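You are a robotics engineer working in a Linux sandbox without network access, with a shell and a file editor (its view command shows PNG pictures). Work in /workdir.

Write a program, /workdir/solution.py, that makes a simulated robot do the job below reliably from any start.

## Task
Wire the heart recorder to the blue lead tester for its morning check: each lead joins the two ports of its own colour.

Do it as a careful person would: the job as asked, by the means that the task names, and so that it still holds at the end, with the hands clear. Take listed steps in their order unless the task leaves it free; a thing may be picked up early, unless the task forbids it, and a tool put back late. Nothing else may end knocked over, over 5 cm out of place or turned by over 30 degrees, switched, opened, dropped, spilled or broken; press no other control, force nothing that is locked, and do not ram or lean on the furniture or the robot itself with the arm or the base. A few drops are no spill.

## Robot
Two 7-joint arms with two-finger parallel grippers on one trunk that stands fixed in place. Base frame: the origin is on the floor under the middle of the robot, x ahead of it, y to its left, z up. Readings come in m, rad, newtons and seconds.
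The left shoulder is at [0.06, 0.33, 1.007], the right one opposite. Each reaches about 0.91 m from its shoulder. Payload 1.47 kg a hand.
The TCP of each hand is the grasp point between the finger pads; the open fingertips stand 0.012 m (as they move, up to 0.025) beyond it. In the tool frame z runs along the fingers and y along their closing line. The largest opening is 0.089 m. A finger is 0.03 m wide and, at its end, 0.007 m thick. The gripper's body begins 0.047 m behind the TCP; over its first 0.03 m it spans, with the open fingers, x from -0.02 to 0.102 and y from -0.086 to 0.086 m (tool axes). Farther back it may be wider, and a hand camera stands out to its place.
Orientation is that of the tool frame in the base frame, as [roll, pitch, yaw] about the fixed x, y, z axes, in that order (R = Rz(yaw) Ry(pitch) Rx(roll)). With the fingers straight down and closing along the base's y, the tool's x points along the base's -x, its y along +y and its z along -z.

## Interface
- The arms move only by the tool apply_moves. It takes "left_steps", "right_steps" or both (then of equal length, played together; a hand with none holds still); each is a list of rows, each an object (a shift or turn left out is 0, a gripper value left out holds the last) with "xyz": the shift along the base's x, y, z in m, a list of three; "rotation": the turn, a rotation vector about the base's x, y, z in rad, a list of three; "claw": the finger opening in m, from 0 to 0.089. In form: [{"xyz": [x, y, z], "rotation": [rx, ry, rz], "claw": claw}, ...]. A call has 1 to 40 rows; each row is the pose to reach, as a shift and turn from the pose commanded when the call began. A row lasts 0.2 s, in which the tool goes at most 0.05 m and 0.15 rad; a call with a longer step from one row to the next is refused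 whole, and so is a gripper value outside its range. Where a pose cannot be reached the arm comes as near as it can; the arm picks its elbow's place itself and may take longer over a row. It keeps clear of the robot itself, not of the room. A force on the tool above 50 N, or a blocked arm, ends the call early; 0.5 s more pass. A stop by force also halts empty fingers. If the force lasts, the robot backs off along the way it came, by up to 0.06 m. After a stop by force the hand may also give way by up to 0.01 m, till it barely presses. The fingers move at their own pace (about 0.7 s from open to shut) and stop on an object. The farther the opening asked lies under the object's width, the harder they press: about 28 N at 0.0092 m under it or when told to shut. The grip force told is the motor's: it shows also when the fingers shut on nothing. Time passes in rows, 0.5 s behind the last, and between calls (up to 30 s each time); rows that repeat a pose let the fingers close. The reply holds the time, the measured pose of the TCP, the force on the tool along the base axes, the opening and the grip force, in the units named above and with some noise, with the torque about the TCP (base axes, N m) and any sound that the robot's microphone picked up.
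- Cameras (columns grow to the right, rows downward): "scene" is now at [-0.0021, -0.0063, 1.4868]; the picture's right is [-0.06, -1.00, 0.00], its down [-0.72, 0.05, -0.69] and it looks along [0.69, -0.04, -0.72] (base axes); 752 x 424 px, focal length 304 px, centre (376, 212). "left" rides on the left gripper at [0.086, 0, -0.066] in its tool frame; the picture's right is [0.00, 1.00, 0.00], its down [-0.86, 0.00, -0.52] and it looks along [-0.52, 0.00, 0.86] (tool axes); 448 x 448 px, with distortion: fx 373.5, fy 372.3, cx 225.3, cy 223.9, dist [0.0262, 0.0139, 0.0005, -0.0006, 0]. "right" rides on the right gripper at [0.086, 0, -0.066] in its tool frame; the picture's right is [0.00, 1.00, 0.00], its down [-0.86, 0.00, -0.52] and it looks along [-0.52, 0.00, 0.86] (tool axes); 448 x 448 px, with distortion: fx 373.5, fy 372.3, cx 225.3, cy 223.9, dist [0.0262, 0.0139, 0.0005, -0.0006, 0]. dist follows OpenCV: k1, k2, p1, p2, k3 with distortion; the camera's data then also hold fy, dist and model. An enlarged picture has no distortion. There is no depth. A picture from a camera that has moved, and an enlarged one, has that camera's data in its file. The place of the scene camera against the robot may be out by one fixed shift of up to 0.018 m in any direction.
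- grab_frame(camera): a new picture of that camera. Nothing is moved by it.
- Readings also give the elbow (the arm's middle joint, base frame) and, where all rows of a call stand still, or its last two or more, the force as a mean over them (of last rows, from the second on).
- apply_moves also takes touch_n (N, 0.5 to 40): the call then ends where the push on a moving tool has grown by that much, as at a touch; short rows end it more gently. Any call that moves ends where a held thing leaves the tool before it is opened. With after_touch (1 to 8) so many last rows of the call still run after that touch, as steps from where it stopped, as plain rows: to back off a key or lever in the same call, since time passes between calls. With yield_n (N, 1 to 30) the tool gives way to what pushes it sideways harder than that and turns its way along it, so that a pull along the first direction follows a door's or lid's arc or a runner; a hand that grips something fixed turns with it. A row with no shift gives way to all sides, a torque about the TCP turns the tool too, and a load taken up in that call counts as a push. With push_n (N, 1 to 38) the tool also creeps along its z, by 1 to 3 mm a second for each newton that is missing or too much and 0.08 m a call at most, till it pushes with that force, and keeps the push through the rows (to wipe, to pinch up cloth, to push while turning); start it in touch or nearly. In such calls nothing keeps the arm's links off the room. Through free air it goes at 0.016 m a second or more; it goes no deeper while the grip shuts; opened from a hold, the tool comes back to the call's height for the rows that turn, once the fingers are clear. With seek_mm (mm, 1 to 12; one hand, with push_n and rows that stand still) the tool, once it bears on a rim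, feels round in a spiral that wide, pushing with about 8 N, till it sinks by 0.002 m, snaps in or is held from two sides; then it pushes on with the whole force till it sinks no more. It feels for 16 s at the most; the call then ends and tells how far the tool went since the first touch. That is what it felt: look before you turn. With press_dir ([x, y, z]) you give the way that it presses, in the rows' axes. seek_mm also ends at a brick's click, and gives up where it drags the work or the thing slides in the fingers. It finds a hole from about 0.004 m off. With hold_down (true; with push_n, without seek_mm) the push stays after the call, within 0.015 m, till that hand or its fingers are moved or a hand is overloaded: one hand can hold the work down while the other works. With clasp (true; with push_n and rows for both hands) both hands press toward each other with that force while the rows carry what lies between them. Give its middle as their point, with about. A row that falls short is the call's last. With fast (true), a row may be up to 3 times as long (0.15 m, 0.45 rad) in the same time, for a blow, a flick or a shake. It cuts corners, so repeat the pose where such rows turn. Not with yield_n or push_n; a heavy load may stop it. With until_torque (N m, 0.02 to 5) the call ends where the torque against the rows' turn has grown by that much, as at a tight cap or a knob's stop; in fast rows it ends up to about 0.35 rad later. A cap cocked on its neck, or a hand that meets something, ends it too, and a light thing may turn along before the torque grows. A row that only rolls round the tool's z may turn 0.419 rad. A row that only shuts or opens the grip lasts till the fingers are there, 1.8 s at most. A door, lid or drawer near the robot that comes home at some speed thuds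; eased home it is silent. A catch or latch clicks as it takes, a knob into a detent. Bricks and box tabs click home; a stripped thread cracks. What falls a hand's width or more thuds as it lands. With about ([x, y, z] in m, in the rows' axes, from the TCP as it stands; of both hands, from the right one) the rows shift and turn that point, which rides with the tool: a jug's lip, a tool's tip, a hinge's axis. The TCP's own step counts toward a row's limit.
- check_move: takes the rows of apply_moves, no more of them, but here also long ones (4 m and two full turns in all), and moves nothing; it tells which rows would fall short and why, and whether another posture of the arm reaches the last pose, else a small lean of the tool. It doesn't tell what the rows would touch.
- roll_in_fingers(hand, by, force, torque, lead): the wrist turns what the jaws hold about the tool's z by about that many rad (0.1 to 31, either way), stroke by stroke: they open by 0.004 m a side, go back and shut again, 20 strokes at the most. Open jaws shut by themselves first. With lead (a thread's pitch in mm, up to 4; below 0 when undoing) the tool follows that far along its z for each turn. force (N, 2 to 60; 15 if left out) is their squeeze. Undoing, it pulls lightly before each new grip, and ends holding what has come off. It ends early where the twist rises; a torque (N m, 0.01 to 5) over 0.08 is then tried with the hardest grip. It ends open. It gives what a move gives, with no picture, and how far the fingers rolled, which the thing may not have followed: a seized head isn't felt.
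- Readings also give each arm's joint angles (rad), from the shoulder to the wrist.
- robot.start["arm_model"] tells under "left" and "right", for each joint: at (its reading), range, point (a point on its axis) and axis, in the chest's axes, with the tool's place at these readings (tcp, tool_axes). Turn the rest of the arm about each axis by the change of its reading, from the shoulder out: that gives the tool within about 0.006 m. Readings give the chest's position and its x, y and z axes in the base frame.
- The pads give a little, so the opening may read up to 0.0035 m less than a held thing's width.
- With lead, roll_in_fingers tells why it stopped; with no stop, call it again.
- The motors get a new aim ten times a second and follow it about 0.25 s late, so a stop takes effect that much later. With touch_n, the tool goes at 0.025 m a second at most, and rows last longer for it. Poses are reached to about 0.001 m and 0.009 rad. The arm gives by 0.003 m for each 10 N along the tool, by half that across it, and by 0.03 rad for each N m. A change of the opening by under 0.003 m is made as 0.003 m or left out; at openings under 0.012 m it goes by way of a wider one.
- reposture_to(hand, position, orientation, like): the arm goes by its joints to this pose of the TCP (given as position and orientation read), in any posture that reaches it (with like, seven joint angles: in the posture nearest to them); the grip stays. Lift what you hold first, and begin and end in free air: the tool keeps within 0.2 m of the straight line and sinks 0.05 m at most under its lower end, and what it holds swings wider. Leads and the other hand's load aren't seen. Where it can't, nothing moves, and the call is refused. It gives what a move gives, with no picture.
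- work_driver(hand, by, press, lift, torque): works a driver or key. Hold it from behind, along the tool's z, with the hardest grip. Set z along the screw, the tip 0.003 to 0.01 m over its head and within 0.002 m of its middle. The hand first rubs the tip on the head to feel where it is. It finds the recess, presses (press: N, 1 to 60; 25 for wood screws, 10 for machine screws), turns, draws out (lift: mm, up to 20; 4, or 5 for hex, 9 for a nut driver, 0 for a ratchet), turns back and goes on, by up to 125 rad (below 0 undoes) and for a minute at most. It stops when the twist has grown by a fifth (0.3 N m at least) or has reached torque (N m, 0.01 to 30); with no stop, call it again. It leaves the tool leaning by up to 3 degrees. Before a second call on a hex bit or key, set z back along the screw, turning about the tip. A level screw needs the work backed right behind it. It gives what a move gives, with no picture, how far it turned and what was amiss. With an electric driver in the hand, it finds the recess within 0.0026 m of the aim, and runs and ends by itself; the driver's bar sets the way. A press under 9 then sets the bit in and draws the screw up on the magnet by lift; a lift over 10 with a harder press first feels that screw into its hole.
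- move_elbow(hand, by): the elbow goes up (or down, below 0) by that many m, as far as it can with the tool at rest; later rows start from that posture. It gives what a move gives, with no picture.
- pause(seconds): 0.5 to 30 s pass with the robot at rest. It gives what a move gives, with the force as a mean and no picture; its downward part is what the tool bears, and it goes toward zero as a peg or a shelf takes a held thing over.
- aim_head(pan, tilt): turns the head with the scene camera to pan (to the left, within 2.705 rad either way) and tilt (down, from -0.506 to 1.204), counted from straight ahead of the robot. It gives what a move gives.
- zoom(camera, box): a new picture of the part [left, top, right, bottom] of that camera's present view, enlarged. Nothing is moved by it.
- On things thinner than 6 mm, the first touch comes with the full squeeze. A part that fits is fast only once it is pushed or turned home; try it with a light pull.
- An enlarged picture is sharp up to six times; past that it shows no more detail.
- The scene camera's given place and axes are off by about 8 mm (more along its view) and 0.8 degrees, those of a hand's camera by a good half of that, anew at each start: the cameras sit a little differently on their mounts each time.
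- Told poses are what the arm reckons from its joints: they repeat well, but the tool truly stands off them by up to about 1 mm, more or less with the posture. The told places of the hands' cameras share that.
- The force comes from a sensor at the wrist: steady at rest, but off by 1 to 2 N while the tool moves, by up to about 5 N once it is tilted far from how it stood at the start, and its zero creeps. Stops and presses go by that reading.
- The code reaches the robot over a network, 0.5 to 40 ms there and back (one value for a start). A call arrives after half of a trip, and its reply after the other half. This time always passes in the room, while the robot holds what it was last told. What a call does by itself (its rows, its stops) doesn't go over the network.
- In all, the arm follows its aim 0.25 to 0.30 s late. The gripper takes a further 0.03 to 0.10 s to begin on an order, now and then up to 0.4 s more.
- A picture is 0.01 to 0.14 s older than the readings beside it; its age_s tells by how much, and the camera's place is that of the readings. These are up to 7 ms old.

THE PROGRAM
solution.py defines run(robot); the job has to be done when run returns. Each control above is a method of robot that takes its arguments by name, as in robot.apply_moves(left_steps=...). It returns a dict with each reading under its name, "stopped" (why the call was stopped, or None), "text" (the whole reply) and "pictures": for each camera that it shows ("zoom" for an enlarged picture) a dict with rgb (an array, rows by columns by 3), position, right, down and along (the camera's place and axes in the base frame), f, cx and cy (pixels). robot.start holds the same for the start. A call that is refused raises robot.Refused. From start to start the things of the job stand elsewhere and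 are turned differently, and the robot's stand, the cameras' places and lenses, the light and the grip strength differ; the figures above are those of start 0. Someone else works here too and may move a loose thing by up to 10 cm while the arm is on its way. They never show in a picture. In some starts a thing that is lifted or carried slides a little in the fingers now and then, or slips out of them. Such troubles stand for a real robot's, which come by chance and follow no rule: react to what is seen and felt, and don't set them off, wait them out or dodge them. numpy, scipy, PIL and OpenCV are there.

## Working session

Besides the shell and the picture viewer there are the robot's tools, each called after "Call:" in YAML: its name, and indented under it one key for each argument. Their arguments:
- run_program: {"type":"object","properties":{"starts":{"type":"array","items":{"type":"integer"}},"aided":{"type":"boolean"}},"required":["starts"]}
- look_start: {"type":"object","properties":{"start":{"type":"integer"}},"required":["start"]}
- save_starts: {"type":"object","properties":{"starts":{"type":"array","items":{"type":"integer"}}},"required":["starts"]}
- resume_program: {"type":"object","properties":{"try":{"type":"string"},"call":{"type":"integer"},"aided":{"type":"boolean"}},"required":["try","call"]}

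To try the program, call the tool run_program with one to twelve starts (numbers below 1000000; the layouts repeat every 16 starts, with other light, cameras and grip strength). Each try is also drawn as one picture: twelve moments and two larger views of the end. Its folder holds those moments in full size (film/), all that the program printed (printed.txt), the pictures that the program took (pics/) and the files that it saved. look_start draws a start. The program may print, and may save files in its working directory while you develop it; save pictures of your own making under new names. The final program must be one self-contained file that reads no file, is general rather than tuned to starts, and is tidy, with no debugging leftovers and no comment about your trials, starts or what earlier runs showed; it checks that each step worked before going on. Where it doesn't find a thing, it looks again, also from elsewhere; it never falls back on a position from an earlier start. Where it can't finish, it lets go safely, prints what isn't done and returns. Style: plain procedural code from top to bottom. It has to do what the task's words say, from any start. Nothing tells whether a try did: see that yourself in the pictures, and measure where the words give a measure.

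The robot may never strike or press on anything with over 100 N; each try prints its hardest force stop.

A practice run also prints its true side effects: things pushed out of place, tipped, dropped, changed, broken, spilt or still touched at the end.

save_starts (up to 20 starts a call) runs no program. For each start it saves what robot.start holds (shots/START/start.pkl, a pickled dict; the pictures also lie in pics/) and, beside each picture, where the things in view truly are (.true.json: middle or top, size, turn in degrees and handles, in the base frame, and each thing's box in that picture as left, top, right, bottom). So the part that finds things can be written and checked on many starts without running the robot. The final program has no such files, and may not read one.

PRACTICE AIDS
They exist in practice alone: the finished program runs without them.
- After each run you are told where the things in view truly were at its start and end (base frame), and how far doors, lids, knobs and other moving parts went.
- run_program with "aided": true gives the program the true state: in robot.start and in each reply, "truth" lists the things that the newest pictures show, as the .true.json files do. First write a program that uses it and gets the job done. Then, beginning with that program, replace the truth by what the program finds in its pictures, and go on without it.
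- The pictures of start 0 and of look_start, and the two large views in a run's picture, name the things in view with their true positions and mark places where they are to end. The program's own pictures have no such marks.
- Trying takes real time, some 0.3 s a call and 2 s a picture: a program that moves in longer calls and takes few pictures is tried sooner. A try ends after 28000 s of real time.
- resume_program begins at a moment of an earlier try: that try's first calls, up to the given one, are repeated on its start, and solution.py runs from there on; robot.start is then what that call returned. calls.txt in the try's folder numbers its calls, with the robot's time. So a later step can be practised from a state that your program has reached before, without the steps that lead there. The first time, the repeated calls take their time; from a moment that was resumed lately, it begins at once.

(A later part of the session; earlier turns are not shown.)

Call:
run_program:
  starts: [15008,15011,15013,15015,15016,15018,15020,15023,15026,15028,15033,15037]

```text
start 15008: the program ran to its end; ended at 1101 s after 582 calls; force stops 0; side effects: none; picture: runs/049_start15008/film.png
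truly, at the start (base frame, m): green lead middle [0.546, -0.152, 0.742]; green plug middle [0.564, 0.042, 0.746], turned -119.0 degrees; green plug middle [0.529, -0.347, 0.746], turned 0.0 degrees; white lead middle [0.585, -0.051, 0.743]; white plug middle [0.576, 0.14, 0.746], turned -2.0 degrees; white plug middle [0.581, -0.242, 0.746], turned -10.0 degrees; red lead middle [0.638, -0.152, 0.743]; red plug middle [0.624, 0.041, 0.746], turned -4.0 degrees; red plug middle [0.654, -0.345, 0.746], turned 76.0 degrees; black lead middle [0.642, -0.077, 0.743]; black plug middle [0.637, 0.119, 0.746], turned 14.0 degrees; black plug middle [0.654, -0.272, 0.746], turned -23.0 degrees; round tape measure middle [0.6, 0.23, 0.749], turned -90.0 degrees
truly, at the end (base frame, m): green lead middle [0.602, -0.126, 0.759]; green plug middle [0.684, 0.006, 0.782], turned -86.0 degrees; green plug middle [0.673, -0.252, 0.782], turned 92.0 degrees; white lead middle [0.602, -0.049, 0.76]; white plug middle [0.682, 0.09, 0.782], turned -86.0 degrees; white plug middle [0.679, -0.168, 0.782], turned 90.0 degrees; red lead middle [0.59, -0.106, 0.762]; red plug middle [0.685, -0.035, 0.782], turned -88.0 degrees; red plug middle [0.676, -0.21, 0.782], turned -94.0 degrees; black lead middle [0.597, -0.054, 0.762]; black plug middle [0.683, 0.048, 0.782], turned 91.0 degrees; black plug middle [0.682, -0.127, 0.782], turned -95.0 degrees; lead tester middle [0.76, -0.195, 0.783], turned -94.0 degrees; small ward tablet middle [0.645, 0.405, 0.802], turned 180.0 degrees
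Done: each lead joins the two ports of its colour.

start 15011: the program ran to its end; ended at 1161 s after 616 calls; force stops 0; side effects: none; picture: runs/049_start15011/film.png
truly, at the start (base frame, m): green lead middle [0.551, -0.2, 0.742]; green plug middle [0.544, -0.004, 0.746], turned 8.0 degrees; green plug middle [0.558, -0.396, 0.746], turned 8.0 degrees; white lead middle [0.582, -0.093, 0.742]; white plug middle [0.578, 0.103, 0.746], turned 7.0 degrees; white plug middle [0.585, -0.289, 0.746], turned 7.0 degrees; red lead middle [0.628, -0.075, 0.742]; red plug middle [0.626, 0.121, 0.746], turned 6.0 degrees; red plug middle [0.63, -0.271, 0.746], turned 7.0 degrees; black lead middle [0.658, -0.078, 0.742]; black plug middle [0.658, 0.118, 0.746], turned 5.0 degrees; black plug middle [0.658, -0.274, 0.746], turned 6.0 degrees; round tape measure middle [0.6, 0.23, 0.749], turned -90.0 degrees; rounds card middle [0.645, 0.329, 0.797], turned -180.0 degrees; lead tester middle [0.778, -0.204, 0.782], turned -92.0 degrees
truly, at the end (base frame, m): green lead middle [0.614, -0.141, 0.771]; green plug middle [0.678, 0.004, 0.782], turned -92.0 degrees; green plug middle [0.694, -0.264, 0.782], turned 96.0 degrees; white lead middle [0.612, -0.051, 0.764]; white plug middle [0.683, 0.088, 0.782], turned -85.0 degrees; white plug middle [0.698, -0.18, 0.782], turned 93.0 degrees; red lead middle [0.608, -0.101, 0.761]; red plug middle [0.676, -0.037, 0.782], turned 74.0 degrees; red plug middle [0.696, -0.222, 0.782], turned -124.0 degrees; black lead middle [0.598, -0.063, 0.759]; black plug middle [0.68, 0.046, 0.782], turned 87.0 degrees; black plug middle [0.699, -0.138, 0.782], turned 90.0 degrees; lead tester middle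 [0.779, -0.204, 0.783], turned -92.0 degrees; small ward tablet middle [0.645, 0.405, 0.802], turned -180.0 degrees
Done: each lead joins the two ports of its colour.

start 15013: the program ran to its end; ended at 1628 s after 811 calls; force stops 0; side effects: none; picture: runs/049_start15013/film.png
truly, at the start (base frame, m): green lead middle [0.546, -0.093, 0.742]; green plug middle [0.553, 0.102, 0.746], turned 4.0 degrees; green plug middle [0.54, -0.289, 0.746], turned 4.0 degrees; white lead middle [0.578, -0.059, 0.742]; white plug middle [0.583, 0.136, 0.746], turned 4.0 degrees; white plug middle [0.573, -0.255, 0.746], turned 4.0 degrees; red lead middle [0.651, -0.21, 0.742]; red plug middle [0.614, -0.015, 0.746], turned 21.0 degrees; red plug middle [0.729, -0.389, 0.746], turned 22.0 degrees; black lead middle [0.637, -0.079, 0.743]; black plug middle [0.623, 0.117, 0.746], turned 7.0 degrees; black plug middle [0.636, -0.275, 0.746], turned 4.0 degrees; lead tester middle [0.761, -0.214, 0.782], turned -96.0 degrees; round tape measure middle [0.6, 0.23, 0.749], turned -90.0 degrees
truly, at the end (base frame, m): green lead middle [0.611, -0.131, 0.759]; green plug middle [0.692, 0.003, 0.782], turned 85.0 degrees; green plug middle [0.676, -0.272, 0.782], turned 121.0 degrees; white lead middle [0.616, -0.053, 0.761]; white plug middle [0.696, 0.087, 0.782], turned -85.0 degrees; white plug middle [0.682, -0.189, 0.782], turned 91.0 degrees; red lead middle [0.62, -0.159, 0.769]; red plug middle [0.69, -0.039, 0.782], turned 88.0 degrees; red plug middle [0.679, -0.231, 0.782], turned 86.0 degrees; black lead middle [0.619, -0.054, 0.767]; black plug middle [0.694, 0.045, 0.782], turned 87.0 degrees; black plug middle [0.685,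 -0.147, 0.782], turned -98.0 degrees; lead tester middle [0.763, -0.216, 0.783], turned -94.0 degrees; small ward tablet middle [0.645, 0.405, 0.802], turned -180.0 degrees
Done: each lead joins the two ports of its colour.

start 15015: the program ran to its end; ended at 1442 s after 703 calls; force stops 0; side effects: none; picture: runs/049_start15015/film.png
truly, at the start (base frame, m): green lead middle [0.536, -0.259, 0.742]; green plug middle [0.534, -0.064, 0.746], turned 6.0 degrees; green plug middle [0.538, -0.456, 0.746], turned 7.0 degrees; white lead middle [0.669, -0.25, 0.742]; white plug middle [0.682, -0.056, 0.746], turned 2.0 degrees; white plug middle [0.656, -0.445, 0.746], turned 3.0 degrees; red lead middle [0.618, -0.154, 0.742]; red plug middle [0.618, 0.042, 0.746], turned 6.0 degrees; red plug middle [0.617, -0.35, 0.746], turned 6.0 degrees; black lead middle [0.652, -0.18, 0.744]; black plug middle [0.648, 0.014, 0.746], turned 0.0 degrees; black plug middle [0.661, -0.375, 0.746], turned -175.0 degrees; round tape measure middle [0.6, 0.13, 0.749], turned -90.0 degrees; rounds card middle [0.645, 0.229, 0.797], turned -180.0 degrees; thick memo pad middle [0.695, 0.123, 0.748], turned -87.0 degrees; small ward tablet middle [0.645, 0.305, 0.802], turned -180.0 degrees
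truly, at the end (base frame, m): green lead middle [0.608, -0.235, 0.767]; green plug middle [0.704, -0.102, 0.782], turned -78.0 degrees; green plug middle [0.675, -0.357, 0.782], turned -95.0 degrees; white lead middle [0.609, -0.152, 0.764]; white plug middle [0.702, -0.018, 0.782], turned -87.0 degrees; white plug middle [0.677, -0.273, 0.782], turned 91.0 degrees; red lead middle [0.61, -0.201, 0.757]; red plug middle [0.706, -0.144, 0.782], turned -91.0 degrees; red plug middle [0.676, -0.315, 0.782], turned -94.0 degrees; black lead middle [0.601, -0.165, 0.759]; black plug middle [0.703, -0.06, 0.782], turned -85.0 degrees; black plug middle [0.678, -0.231, 0.782], turned 90.0 degrees; lead tester middle [0.759, -0.296, 0.783], turned -91.0 degrees; orange clipboard pen flap middle [0.587, 0.51, 0.793], turned to 90.0 degrees (shut 0.0, open 91.0)
truly, parts that move: orange clipboard pen flap turns from 0 (shut) to 91 (open) degrees: 90 at the start, 90 to 90 on the way, 90 at the end
Done: each lead joins the two ports of its colour.

start 15016: the program ran to its end; ended at 1031 s after 544 calls; force stops 0; side effects: none; picture: runs/049_start15016/film.png
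truly, at the start (base frame, m): green lead middle [0.57, -0.369, 0.742]; green plug middle [0.559, -0.174, 0.746], turned 28.0 degrees; green plug middle [0.598, -0.566, 0.746], turned 4.0 degrees; white lead middle [0.615, -0.254, 0.742]; white plug middle [0.624, -0.06, 0.746], turned 5.0 degrees; white plug middle [0.608, -0.449, 0.746], turned 2.0 degrees; red lead middle [0.639, -0.24, 0.743]; red plug middle [0.589, -0.05, 0.746], turned -167.0 degrees; red plug middle [0.667, -0.433, 0.746], turned 9.0 degrees; black lead middle [0.704, -0.347, 0.742]; black plug middle [0.709, -0.152, 0.746], turned 4.0 degrees; black plug middle [0.7, -0.543, 0.746], turned 5.0 degrees; round tape measure middle [0.65, 0.03, 0.749], turned -90.0 degrees; rounds card middle [0.695, 0.128, 0.797], turned 180.0 degrees; small ward tablet middle [0.695, 0.205, 0.802], turned 180.0 degrees; thick memo pad middle [0.745, 0.023, 0.748], turned -87.0 degrees
truly, at the end (base frame, m): green lead middle [0.651, -0.35, 0.767]; green plug middle [0.742, -0.208, 0.782], turned -83.0 degrees; green plug middle [0.727, -0.484, 0.782], turned 93.0 degrees; white lead middle [0.653, -0.272, 0.765]; white plug middle [0.735, -0.124, 0.782], turned 90.0 degrees; white plug middle [0.732, -0.4, 0.782], turned 93.0 degrees; red lead middle [0.649, -0.331, 0.764]; red plug middle [0.746, -0.25, 0.782], turned -84.0 degrees; red plug middle [0.729, -0.442, 0.782], turned 90.0 degrees; black lead middle [0.644, -0.26, 0.76]; black plug middle [0.738, -0.166, 0.782], turned -83.0 degrees; black plug middle [0.734, -0.358, 0.782], turned -97.0 degrees; lead tester middle [0.813, -0.426, 0.783], turned -93.0 degrees; orange clipboard pen flap middle [0.638, 0.41, 0.793], turned to 90.0 degrees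 (shut 0.0, open 91.0)
truly, parts that move: orange clipboard pen flap turns from 0 (shut) to 91 (open) degrees: 90 at the start, 90 to 90 on the way, 90 at the end
Done: each lead joins the two ports of its colour.

start 15018: the program ran to its end; ended at 1377 s after 691 calls; force stops 0; side effects: none; picture: runs/049_start15018/film.png
truly, at the start (base frame, m): green lead middle [0.534, -0.2, 0.742]; green plug middle [0.527, -0.004, 0.746], turned 8.0 degrees; green plug middle [0.541, -0.396, 0.746], turned 8.0 degrees; white lead middle [0.583, -0.188, 0.742]; white plug middle [0.577, 0.008, 0.746], turned 8.0 degrees; white plug middle [0.59, -0.384, 0.746], turned 8.0 degrees; red lead middle [0.628, -0.261, 0.742]; red plug middle [0.611, -0.065, 0.746], turned 11.0 degrees; red plug middle [0.645, -0.456, 0.746], turned 11.0 degrees; black lead middle [0.671, -0.175, 0.742]; black plug middle [0.685, 0.02, 0.746], turned 2.0 degrees; black plug middle [0.657, -0.371, 0.746], turned 2.0 degrees; round tape measure middle [0.6, 0.13, 0.749], turned -90.0 degrees; rounds card middle [0.645, 0.229, 0.797], turned -180.0 degrees
truly, at the end (base frame, m): green lead middle [0.634, -0.249, 0.769]; green plug middle [0.716, -0.105, 0.782], turned -80.0 degrees; green plug middle [0.706, -0.376, 0.782], turned -170.0 degrees; white lead middle [0.624, -0.17, 0.767]; white plug middle [0.705, -0.022, 0.782], turned -88.0 degrees; white plug middle [0.703, -0.292, 0.782], turned 97.0 degrees; red lead middle [0.619, -0.243, 0.761]; red plug middle [0.722, -0.147, 0.782], turned -80.0 degrees; red plug middle [0.705, -0.335, 0.782], turned 95.0 degrees; black lead middle [0.612, -0.161, 0.759]; black plug middle [0.711, -0.064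, 0.782], turned -77.0 degrees; black plug middle [0.701, -0.251, 0.782], turned 95.0 degrees; lead tester middle [0.786, -0.31, 0.783], turned -87.0 degrees; orange clipboard pen flap middle [0.587, 0.51, 0.793], turned to 90.0 degrees (shut 0.0, open 91.0)
truly, parts that move: orange clipboard pen flap turns from 0 (shut) to 91 (open) degrees: 90 at the start, 90 to 90 on the way, 90 at the end
Done: each lead joins the two ports of its colour.

start 15020: the program ran to its end; ended at 1357 s after 689 calls; force stops 0; side effects: none; picture: runs/049_start15020/film.png
truly, at the start (base frame, m): green lead middle [0.571, -0.2, 0.744]; green plug middle [0.542, -0.013, 0.749], turned -34.0 degrees; green plug middle [0.59, -0.392, 0.746], turned 45.0 degrees; white lead middle [0.553, -0.09, 0.743]; white plug middle [0.552, 0.105, 0.746], turned 21.0 degrees; white plug middle [0.563, -0.286, 0.746], turned 7.0 degrees; red lead middle [0.625, -0.074, 0.742]; red plug middle [0.624, 0.122, 0.746], turned 6.0 degrees; red plug middle [0.626, -0.27, 0.746], turned 6.0 degrees; black lead middle [0.658, -0.078, 0.742]; black plug middle [0.658, 0.118, 0.746], turned 5.0 degrees; black plug middle [0.658, -0.274, 0.746], turned 6.0 degrees; round tape measure middle [0.6, 0.23, 0.749], turned -90.0 degrees; rounds card middle [0.645, 0.328, 0.797], turned 180.0 degrees
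truly, at the end (base frame, m): green lead middle [0.624, -0.132, 0.761]; green plug middle [0.68, 0.006, 0.782], turned 85.0 degrees; white lead middle [0.625, -0.048, 0.759]; white plug middle [0.682, 0.09, 0.782], turned -82.0 degrees; red lead middle [0.617, -0.109, 0.761]; red plug middle [0.679, -0.035, 0.782], turned -78.0 degrees; black lead middle [0.607, -0.049, 0.76]; black plug middle [0.681, 0.048, 0.782], turned -58.0 degrees; black plug middle [0.727, -0.129, 0.782], turned -141.0 degrees; round tape measure middle [0.6, 0.23, 0.749], turned -90.0 degrees; thick memo pad middle [0.695, 0.223, 0.748], turned -87.0 degrees; rounds card middle [0.645, 0.328, 0.797], turned 180.0 degrees; heart recorder middle [0.812, 0.025, 0.783], turned -91.0 degrees; desk file holder middle [0.645, 0.37, 0.76], turned -90.0 degrees; small ward tablet middle [0.645, 0.405, 0.802], turned 180.0 degrees; chart marker middle [0.791, 0.295, 0.758], turned -90.0 degrees
Done: each lead joins the two ports of its colour.

start 15023: the program ran to its end; ended at 1233 s after 615 calls; force stops 0; side effects: none; picture: runs/049_start15023/film.png
truly, at the start (base frame, m): green lead middle [0.565, -0.233, 0.742]; green plug middle [0.551, -0.038, 0.746], turned 13.0 degrees; green plug middle [0.601, -0.427, 0.746], turned 13.0 degrees; white lead middle [0.592, -0.045, 0.744]; white plug middle [0.601, 0.15, 0.746], turned -2.0 degrees; white plug middle [0.574, -0.238, 0.746], turned 173.0 degrees; red lead middle [0.599, -0.101, 0.743]; red plug middle [0.569, 0.088, 0.746], turned 9.0 degrees; red plug middle [0.616, -0.293, 0.746], turned 15.0 degrees; black lead middle [0.657, -0.067, 0.742]; black plug middle [0.648, 0.129, 0.746], turned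 8.0 degrees; black plug middle [0.666, -0.263, 0.746], turned 9.0 degrees; round tape measure middle [0.6, 0.23, 0.749], turned -90.0 degrees; lead tester middle [0.781, -0.201, 0.782], turned -89.0 degrees
truly, at the end (base frame, m): green lead middle [0.614, -0.137, 0.77]; green plug middle [0.682, 0.007, 0.782], turned 86.0 degrees; green plug middle [0.701, -0.266, 0.782], turned -93.0 degrees; white lead middle [0.612, -0.053, 0.769]; white plug middle [0.686, 0.091, 0.782], turned -91.0 degrees; white plug middle [0.699, -0.182, 0.782], turned -94.0 degrees; red lead middle [0.598, -0.125, 0.763]; red plug middle [0.68, -0.035, 0.782], turned -91.0 degrees; red plug middle [0.7, -0.224, 0.782], turned -94.0 degrees; black lead middle [0.599, -0.043, 0.761]; black plug middle [0.684, 0.049, 0.782], turned 79.0 degrees; black plug middle [0.698, -0.14, 0.782], turned 94.0 degrees; lead tester middle [0.782, -0.201, 0.783], turned -89.0 degrees; small ward tablet middle [0.645, 0.405, 0.802], turned -180.0 degrees
Done: each lead joins the two ports of its colour.

start 15026: the program ran to its end; ended at 1284 s after 625 calls; force stops 0; side effects: none; picture: runs/049_start15026/film.png
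truly, at the start (base frame, m): green lead middle [0.669, -0.386, 0.742]; green plug middle [0.669, -0.19, 0.746], turned 6.0 degrees; green plug middle [0.669, -0.582, 0.746], turned 6.0 degrees; white lead middle [0.56, -0.229, 0.742]; white plug middle [0.542, -0.034, 0.746], turned 11.0 degrees; white plug middle [0.578, -0.424, 0.746], turned 11.0 degrees; red lead middle [0.633, -0.307, 0.743]; red plug middle [0.63, -0.111, 0.746], turned 4.0 degrees; red plug middle [0.632, -0.503, 0.746], turned 5.0 degrees; black lead middle [0.622, -0.192, 0.742]; black plug middle [0.595, 0.002, 0.746], turned 14.0 degrees; black plug middle [0.649, -0.386, 0.746], turned 15.0 degrees; round tape measure middle [0.6, 0.08, 0.749], turned -90.0 degrees; rounds card middle [0.645, 0.179, 0.797], turned -180.0 degrees; lead tester middle [0.79, -0.374, 0.783], turned -100.0 degrees; small ward tablet middle [0.645, 0.255, 0.802], turned -180.0 degrees
truly, at the end (base frame, m): green lead middle [0.613, -0.29, 0.762]; green plug middle [0.691, -0.159, 0.782], turned 69.0 degrees; white lead middle [0.621, -0.211, 0.764]; white plug middle [0.688, -0.075, 0.782], turned -64.0 degrees; red lead middle [0.631, -0.31, 0.774]; red plug middle [0.692, -0.201, 0.782], turned -15.0 degrees; black lead middle [0.61, -0.225, 0.757]; black plug middle [0.69, -0.117, 0.782], turned -69.0 degrees; round tape measure middle [0.6, 0.08, 0.749], turned -90.0 degrees; thick memo pad middle [0.695, 0.073, 0.748], turned -87.0 degrees; rounds card middle [0.645, 0.179, 0.797], turned -180.0 degrees; heart recorder middle [0.822, -0.134, 0.783], turned -88.0 degrees; desk file holder middle [0.645, 0.22, 0.76], turned -90.0 degrees; small ward tablet middle [0.645, 0.255, 0.802], turned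 -180.0 degrees; orange clipboard pen flap middle [0.587, 0.46, 0.793], turned to 90.0 degrees (shut 0.0, open 91.0); chart marker middle [0.791, 0.145, 0.758], turned -90.0 degrees
truly, parts that move: orange clipboard pen flap turns from 0 (shut) to 91 (open) degrees: 90 at the start, 90 to 90 on the way, 90 at the end
Done: each lead joins the two ports of its colour.

start 15028: the program ran to its end; ended at 1343 s after 695 calls; force stops 0; side effects: none; picture: runs/049_start15028/film.png
truly, at the start (base frame, m): green lead middle [0.561, -0.173, 0.742]; green plug middle [0.55, 0.023, 0.746], turned 9.0 degrees; green plug middle [0.572, -0.369, 0.746], turned 10.0 degrees; white lead middle [0.565, 0.006, 0.742]; white plug middle [0.534, 0.2, 0.746], turned 12.0 degrees; white plug middle [0.582, -0.189, 0.746], turned 13.0 degrees; red lead middle [0.656, -0.163, 0.743]; red plug middle [0.629, 0.031, 0.746], turned 12.0 degrees; red plug middle [0.663, -0.357, 0.746], turned 14.0 degrees; black lead middle [0.619, -0.027, 0.743]; black plug middle [0.59, 0.159, 0.746], turned 16.0 degrees; black plug middle [0.634, -0.216, 0.746], turned -5.0 degrees; round tape measure middle [0.6, 0.23, 0.749], turned -90.0 degrees
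truly, at the end (base frame, m): green lead middle [0.605, -0.133, 0.761]; green plug middle [0.67, -0.016, 0.782], turned 87.0 degrees; white lead middle [0.627, -0.059, 0.766]; white plug middle [0.669, 0.068, 0.782], turned -71.0 degrees; red lead middle [0.602, -0.139, 0.762]; red plug middle [0.67, -0.057, 0.782], turned -88.0 degrees; black lead middle [0.634, -0.041, 0.756]; black plug middle [0.669, 0.027, 0.782], turned 99.0 degrees; black plug middle [0.765, -0.142, 0.782], turned -116.0 degrees; round tape measure middle [0.6, 0.23, 0.749], turned -90.0 degrees; thick memo pad middle [0.695, 0.223, 0.748], turned -87.0 degrees; rounds card middle [0.645, 0.328, 0.797], turned 180.0 degrees; heart recorder middle [0.801, 0.007, 0.783], turned -90.0 degrees; desk file holder middle [0.645, 0.37, 0.76], turned -90.0 degrees; small ward tablet middle [0.645, 0.405, 0.802], turned 180.0 degrees; chart marker middle [0.791, 0.295, 0.758], turned -90.0 degrees
Done: each lead joins the two ports of its colour.

start 15033: the program ran to its end; ended at 1384 s after 675 calls; force stops 0; side effects: none; picture: runs/049_start15033/film.png
truly, at the start (base frame, m): green lead middle [0.606, -0.367, 0.742]; green plug middle [0.588, -0.172, 0.746], turned 11.0 degrees; green plug middle [0.624, -0.563, 0.746], turned 11.0 degrees; white lead middle [0.628, -0.238, 0.742]; white plug middle [0.626, -0.043, 0.746], turned 6.0 degrees; white plug middle [0.63, -0.435, 0.746], turned 6.0 degrees; red lead middle [0.707, -0.375, 0.755]; red plug middle [0.686, -0.19, 0.746], turned -162.0 degrees; red plug middle [0.689, -0.564, 0.746], turned -10.0 degrees; black lead middle [0.699, -0.292, 0.742]; black plug middle [0.701, -0.097, 0.746], turned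 5.0 degrees; black plug middle [0.699, -0.487, 0.746], turned 6.0 degrees; round tape measure middle [0.65, 0.03, 0.749], turned -90.0 degrees; rounds card middle [0.695, 0.129, 0.797], turned -180.0 degrees; small ward tablet middle [0.695, 0.205, 0.802], turned -180.0 degrees; desk file holder middle [0.695, 0.17, 0.76], turned -90.0 degrees
truly, at the end (base frame, m): green lead middle [0.653, -0.346, 0.758]; green plug middle [0.735, -0.21, 0.782], turned 89.0 degrees; white lead middle [0.646, -0.27, 0.759]; white plug middle [0.73, -0.127, 0.782], turned -81.0 degrees; red lead middle [0.635, -0.346, 0.76]; red plug middle [0.737, -0.252, 0.782], turned 95.0 degrees; black lead middle [0.654, -0.299, 0.763]; black plug middle [0.732, -0.169, 0.782], turned -81.0 degrees; round tape measure middle [0.65, 0.03, 0.749], turned -90.0 degrees; thick memo pad middle [0.745, 0.023, 0.748], turned -87.0 degrees; rounds card middle [0.695, 0.129, 0.797], turned -180.0 degrees; heart recorder middle [0.865, -0.182, 0.783], turned -87.0 degrees; desk file holder middle [0.695, 0.17, 0.76], turned -90.0 degrees; small ward tablet middle [0.695, 0.205, 0.802], turned -180.0 degrees; lead tester middle [0.802, -0.419, 0.783], turned -90.0 degrees
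Done: each lead joins the two ports of its colour.

start 15037: the program ran to its end; ended at 1323 s after 683 calls; force stops 0; side effects: none; picture: runs/049_start15037/film.png
truly, at the start (base frame, m): green lead middle [0.523, -0.066, 0.742]; green plug middle [0.523, 0.13, 0.746], turned 6.0 degrees; green plug middle [0.524, -0.262, 0.746], turned 6.0 degrees; white lead middle [0.575, -0.115, 0.742]; white plug middle [0.564, 0.081, 0.746], turned 3.0 degrees; white plug middle [0.59, -0.311, 0.746], turned 10.0 degrees; red lead middle [0.639, -0.148, 0.743]; red plug middle [0.635, 0.048, 0.746], turned 5.0 degrees; red plug middle [0.64, -0.343, 0.746], turned 5.0 degrees; black lead middle [0.61, -0.031, 0.742]; black plug middle [0.561, 0.159, 0.746], turned 21.0 degrees; black plug middle [0.654, -0.222, 0.746], turned 119.0 degrees; round tape measure middle [0.6, 0.23, 0.749], turned -90.0 degrees; rounds card middle [0.645, 0.328, 0.797], turned 180.0 degrees; thick memo pad middle [0.695, 0.223, 0.748], turned -87.0 degrees; small ward tablet middle [0.645, 0.405, 0.802], turned 180.0 degrees
truly, at the end (base frame, m): green lead middle [0.605, -0.143, 0.766]; green plug middle [0.695, -0.01, 0.782], turned -78.0 degrees; green plug middle [0.676, -0.281, 0.782], turned 93.0 degrees; white lead middle [0.602, -0.073, 0.764]; white plug middle [0.684, 0.073, 0.782], turned -75.0 degrees; white plug middle [0.676, -0.196, 0.782], turned 94.0 degrees; red lead middle [0.598, -0.137, 0.763]; red plug middle [0.701, -0.052, 0.782], turned 99.0 degrees; red plug middle [0.676, -0.239, 0.782], turned 90.0 degrees; black lead middle [0.594, -0.054, 0.759]; black plug middle [0.689, 0.031, 0.782], turned -81.0 degrees; black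 plug middle [0.676, -0.155, 0.782], turned -99.0 degrees; lead tester middle [0.758, -0.218, 0.783], turned -90.0 degrees; small ward tablet middle [0.645, 0.405, 0.802], turned 180.0 degrees
Done: each lead joins the two ports of its colour.
```

```bash
cd /workdir; md5sum solution.py final_v2.py runs/049_start15008/solution.py; cat dev/last.py; cd dev; python3 last.py 049; ls ../runs/049_start15020; head -20 ../runs/049_start15020/calls.txt | cut -c1-250; tail -20 ../runs/049_start15020/calls.txt | cut -c1-250
```

```text
da0bcdc252ed24d7424e4df646e74d59  solution.py
da0bcdc252ed24d7424e4df646e74d59  final_v2.py
da0bcdc252ed24d7424e4df646e74d59  runs/049_start15008/solution.py
import sys,glob,cv2,numpy as np
# the last three pictures of each try, side by side
rows=[]
for d in sorted(glob.glob('/workdir/runs/%s*'%sys.argv[1]),key=lambda f:int(f.split('start')[1])):
    if len(sys.argv)>2 and d.split('start')[1] not in sys.argv[2:]: continue
    fs=sorted(glob.glob(d+'/pics/*right.png'),key=lambda f:int(f.split('/')[-1].split('_')[0]))[-3:]
    r=np.hstack([cv2.imread(f)[:300] for f in fs]); cv2.putText(r,d.split('/')[-1],(5,290),0,0.7,(0,255,255),2); rows.append(r)
cv2.imwrite('/workdir/dev/a.png',np.vstack(rows))
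calls.txt
film
film.png
pics
printed.txt
solution.py
1 2.2 s apply_moves
2 7.2 s reposture_to
3 11.5 s reposture_to
4 12.8 s reposture_to
5 12.8 s grab_frame
6 14.3 s reposture_to
7 14.4 s grab_frame
8 16.0 s reposture_to
9 16.0 s grab_frame
10 22.3 s apply_moves
11 24.0 s reposture_to
12 25.7 s reposture_to
13 25.8 s grab_frame
14 27.2 s reposture_to
15 28.2 s reposture_to
16 28.3 s grab_frame
17 32.0 s apply_moves
18 34.2 s reposture_to
19 34.2 s grab_frame
20 36.1 s reposture_to
670 1278.0 s apply_moves
671 1286.6 s apply_moves
672 1295.3 s apply_moves
673 1303.9 s apply_moves
674 1312.5 s apply_moves
675 1321.2 s apply_moves
676 1329.8 s apply_moves
677 1338.5 s apply_moves
678 1339.8 s apply_moves
679 1341.0 s apply_moves
680 1342.9 s apply_moves
681 1345.6 s apply_moves
682 1348.4 s apply_moves
683 1349.8 s apply_moves
684 1353.0 s reposture_to
685 1353.0 s grab_frame
686 1354.8 s reposture_to
687 1354.9 s grab_frame
688 1356.9 s reposture_to
689 1356.9 s grab_frame
```

View /workdir/dev/a.png

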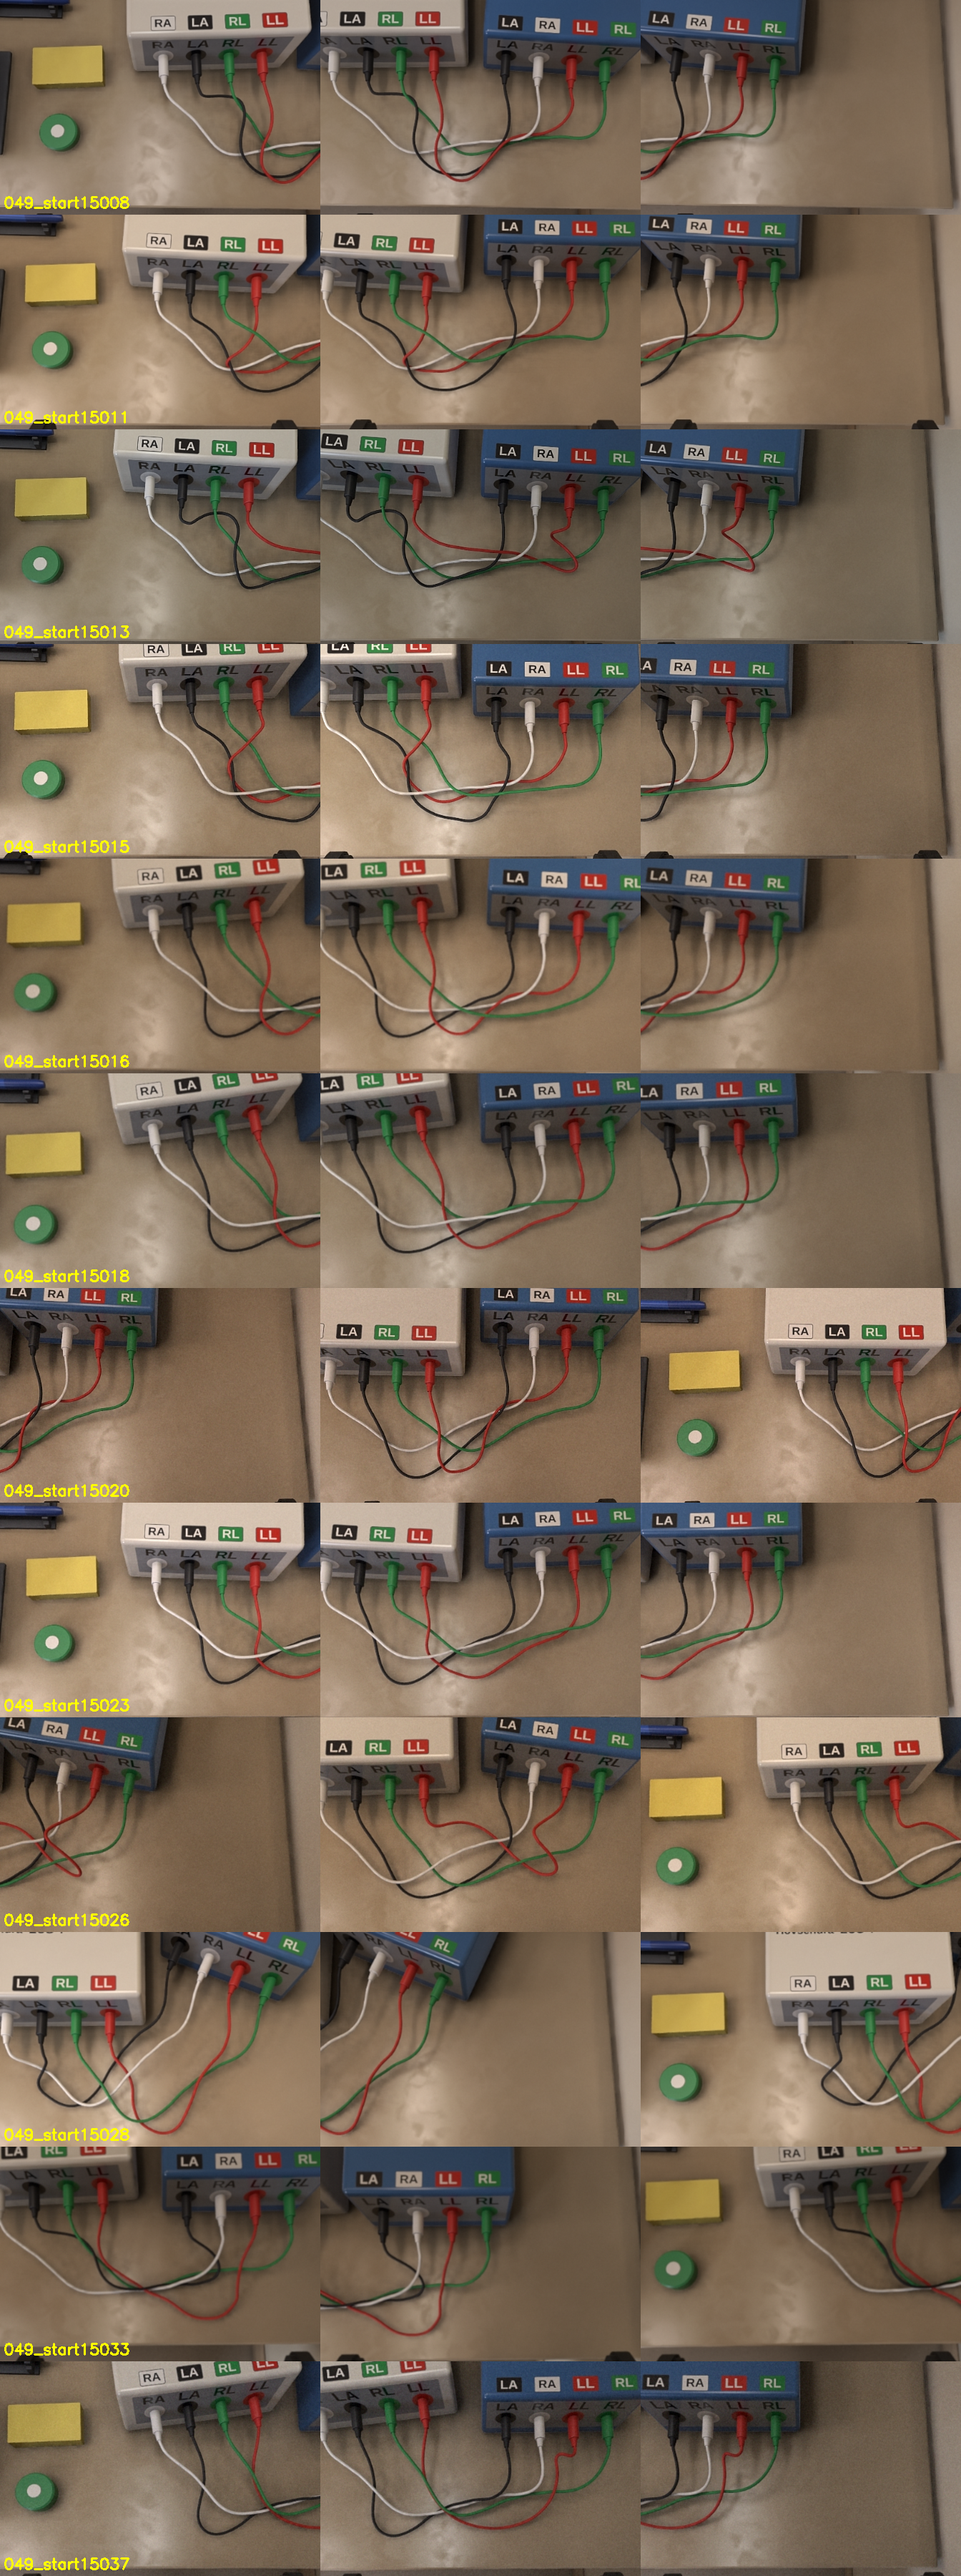

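```bash
cd /workdir; python3 - <<'E'
import numpy as np
# device middle, turn, half depth, its plugs (true end positions from the run's reply)
D={
'15008 T':((.760,-.195),-94,.07,[(.673,-.252),(.679,-.168),(.676,-.210),(.682,-.127)]),
'15011 T':((.779,-.204),-92,.07,[(.694,-.264),(.698,-.180),(.696,-.222),(.699,-.138)]),
'15013 T':((.763,-.216),-94,.07,[(.676,-.272),(.682,-.189),(.679,-.231),(.685,-.147)]),
'15015 T':((.759,-.296),-91,.07,[(.675,-.357),(.677,-.273),(.676,-.315),(.678,-.231)]),
'15016 T':((.813,-.426),-93,.07,[(.727,-.484),(.732,-.400),(.729,-.442),(.734,-.358)]),
'15018 T':((.786,-.310),-87,.07,[(.706,-.376),(.703,-.292),(.705,-.335),(.701,-.251)]),
'15023 T':((.782,-.201),-89,.07,[(.701,-.266),(.699,-.182),(.700,-.224),(.698,-.140)]),
'15037 T':((.758,-.218),-90,.07,[(.676,-.281),(.676,-.196),(.676,-.239),(.676,-.155)]),
'15020 R':((.812,.025),-91,.12,[(.680,.006),(.682,.090),(.679,-.035),(.681,.048)]),
'15026 R':((.822,-.134),-88,.12,[(.691,-.159),(.688,-.075),(.692,-.201),(.690,-.117)]),
'15028 R':((.801,.007),-90,.12,[(.670,-.016),(.669,.068),(.670,-.057),(.669,.027)]),
'15033 R':((.865,-.182),-87,.12,[(.735,-.210),(.730,-.127),(.737,-.252),(.732,-.169)])}
for k,(m,t,h,P) in D.items():
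    a=np.radians(t+90); u=np.array([np.cos(a),np.sin(a)])
    print(k,'plug middle before the face, mm:',np.round(1000*(-(np.array(P)-m)@u-h),1))
E
cat runs/049_*/printed.txt | sort | uniq -c; md5sum solution.py runs/049_start15037/solution.py
```

```text
15008 T plug middle before the face, mm: [12.8 12.7 12.7 12.6]
15011 T plug middle before the face, mm: [12.9 11.8 12.3 12.3]
15013 T plug middle before the face, mm: [12.9 12.7 12.7 12.6]
15015 T plug middle before the face, mm: [12.9 12.4 12.7 12.1]
15016 T plug middle before the face, mm: [12.8 12.2 13.  12.5]
15018 T plug middle before the face, mm: [13.3 11.9 12.2 11.8]
15023 T plug middle before the face, mm: [12.1 12.7 12.4 12.9]
15037 T plug middle before the face, mm: [12. 12. 12. 12.]
15020 R plug middle before the face, mm: [11.6 11.1 11.9 11.4]
15026 R plug middle before the face, mm: [11.8 11.9 12.3 11.3]
15028 R plug middle before the face, mm: [11. 12. 11. 12.]
15033 R plug middle before the face, mm: [11.3 11.9 11.5 12.1]
     12 Done: each lead joins the two ports of its colour.
da0bcdc252ed24d7424e4df646e74d59  solution.py
da0bcdc252ed24d7424e4df646e74d59  runs/049_start15037/solution.py
```

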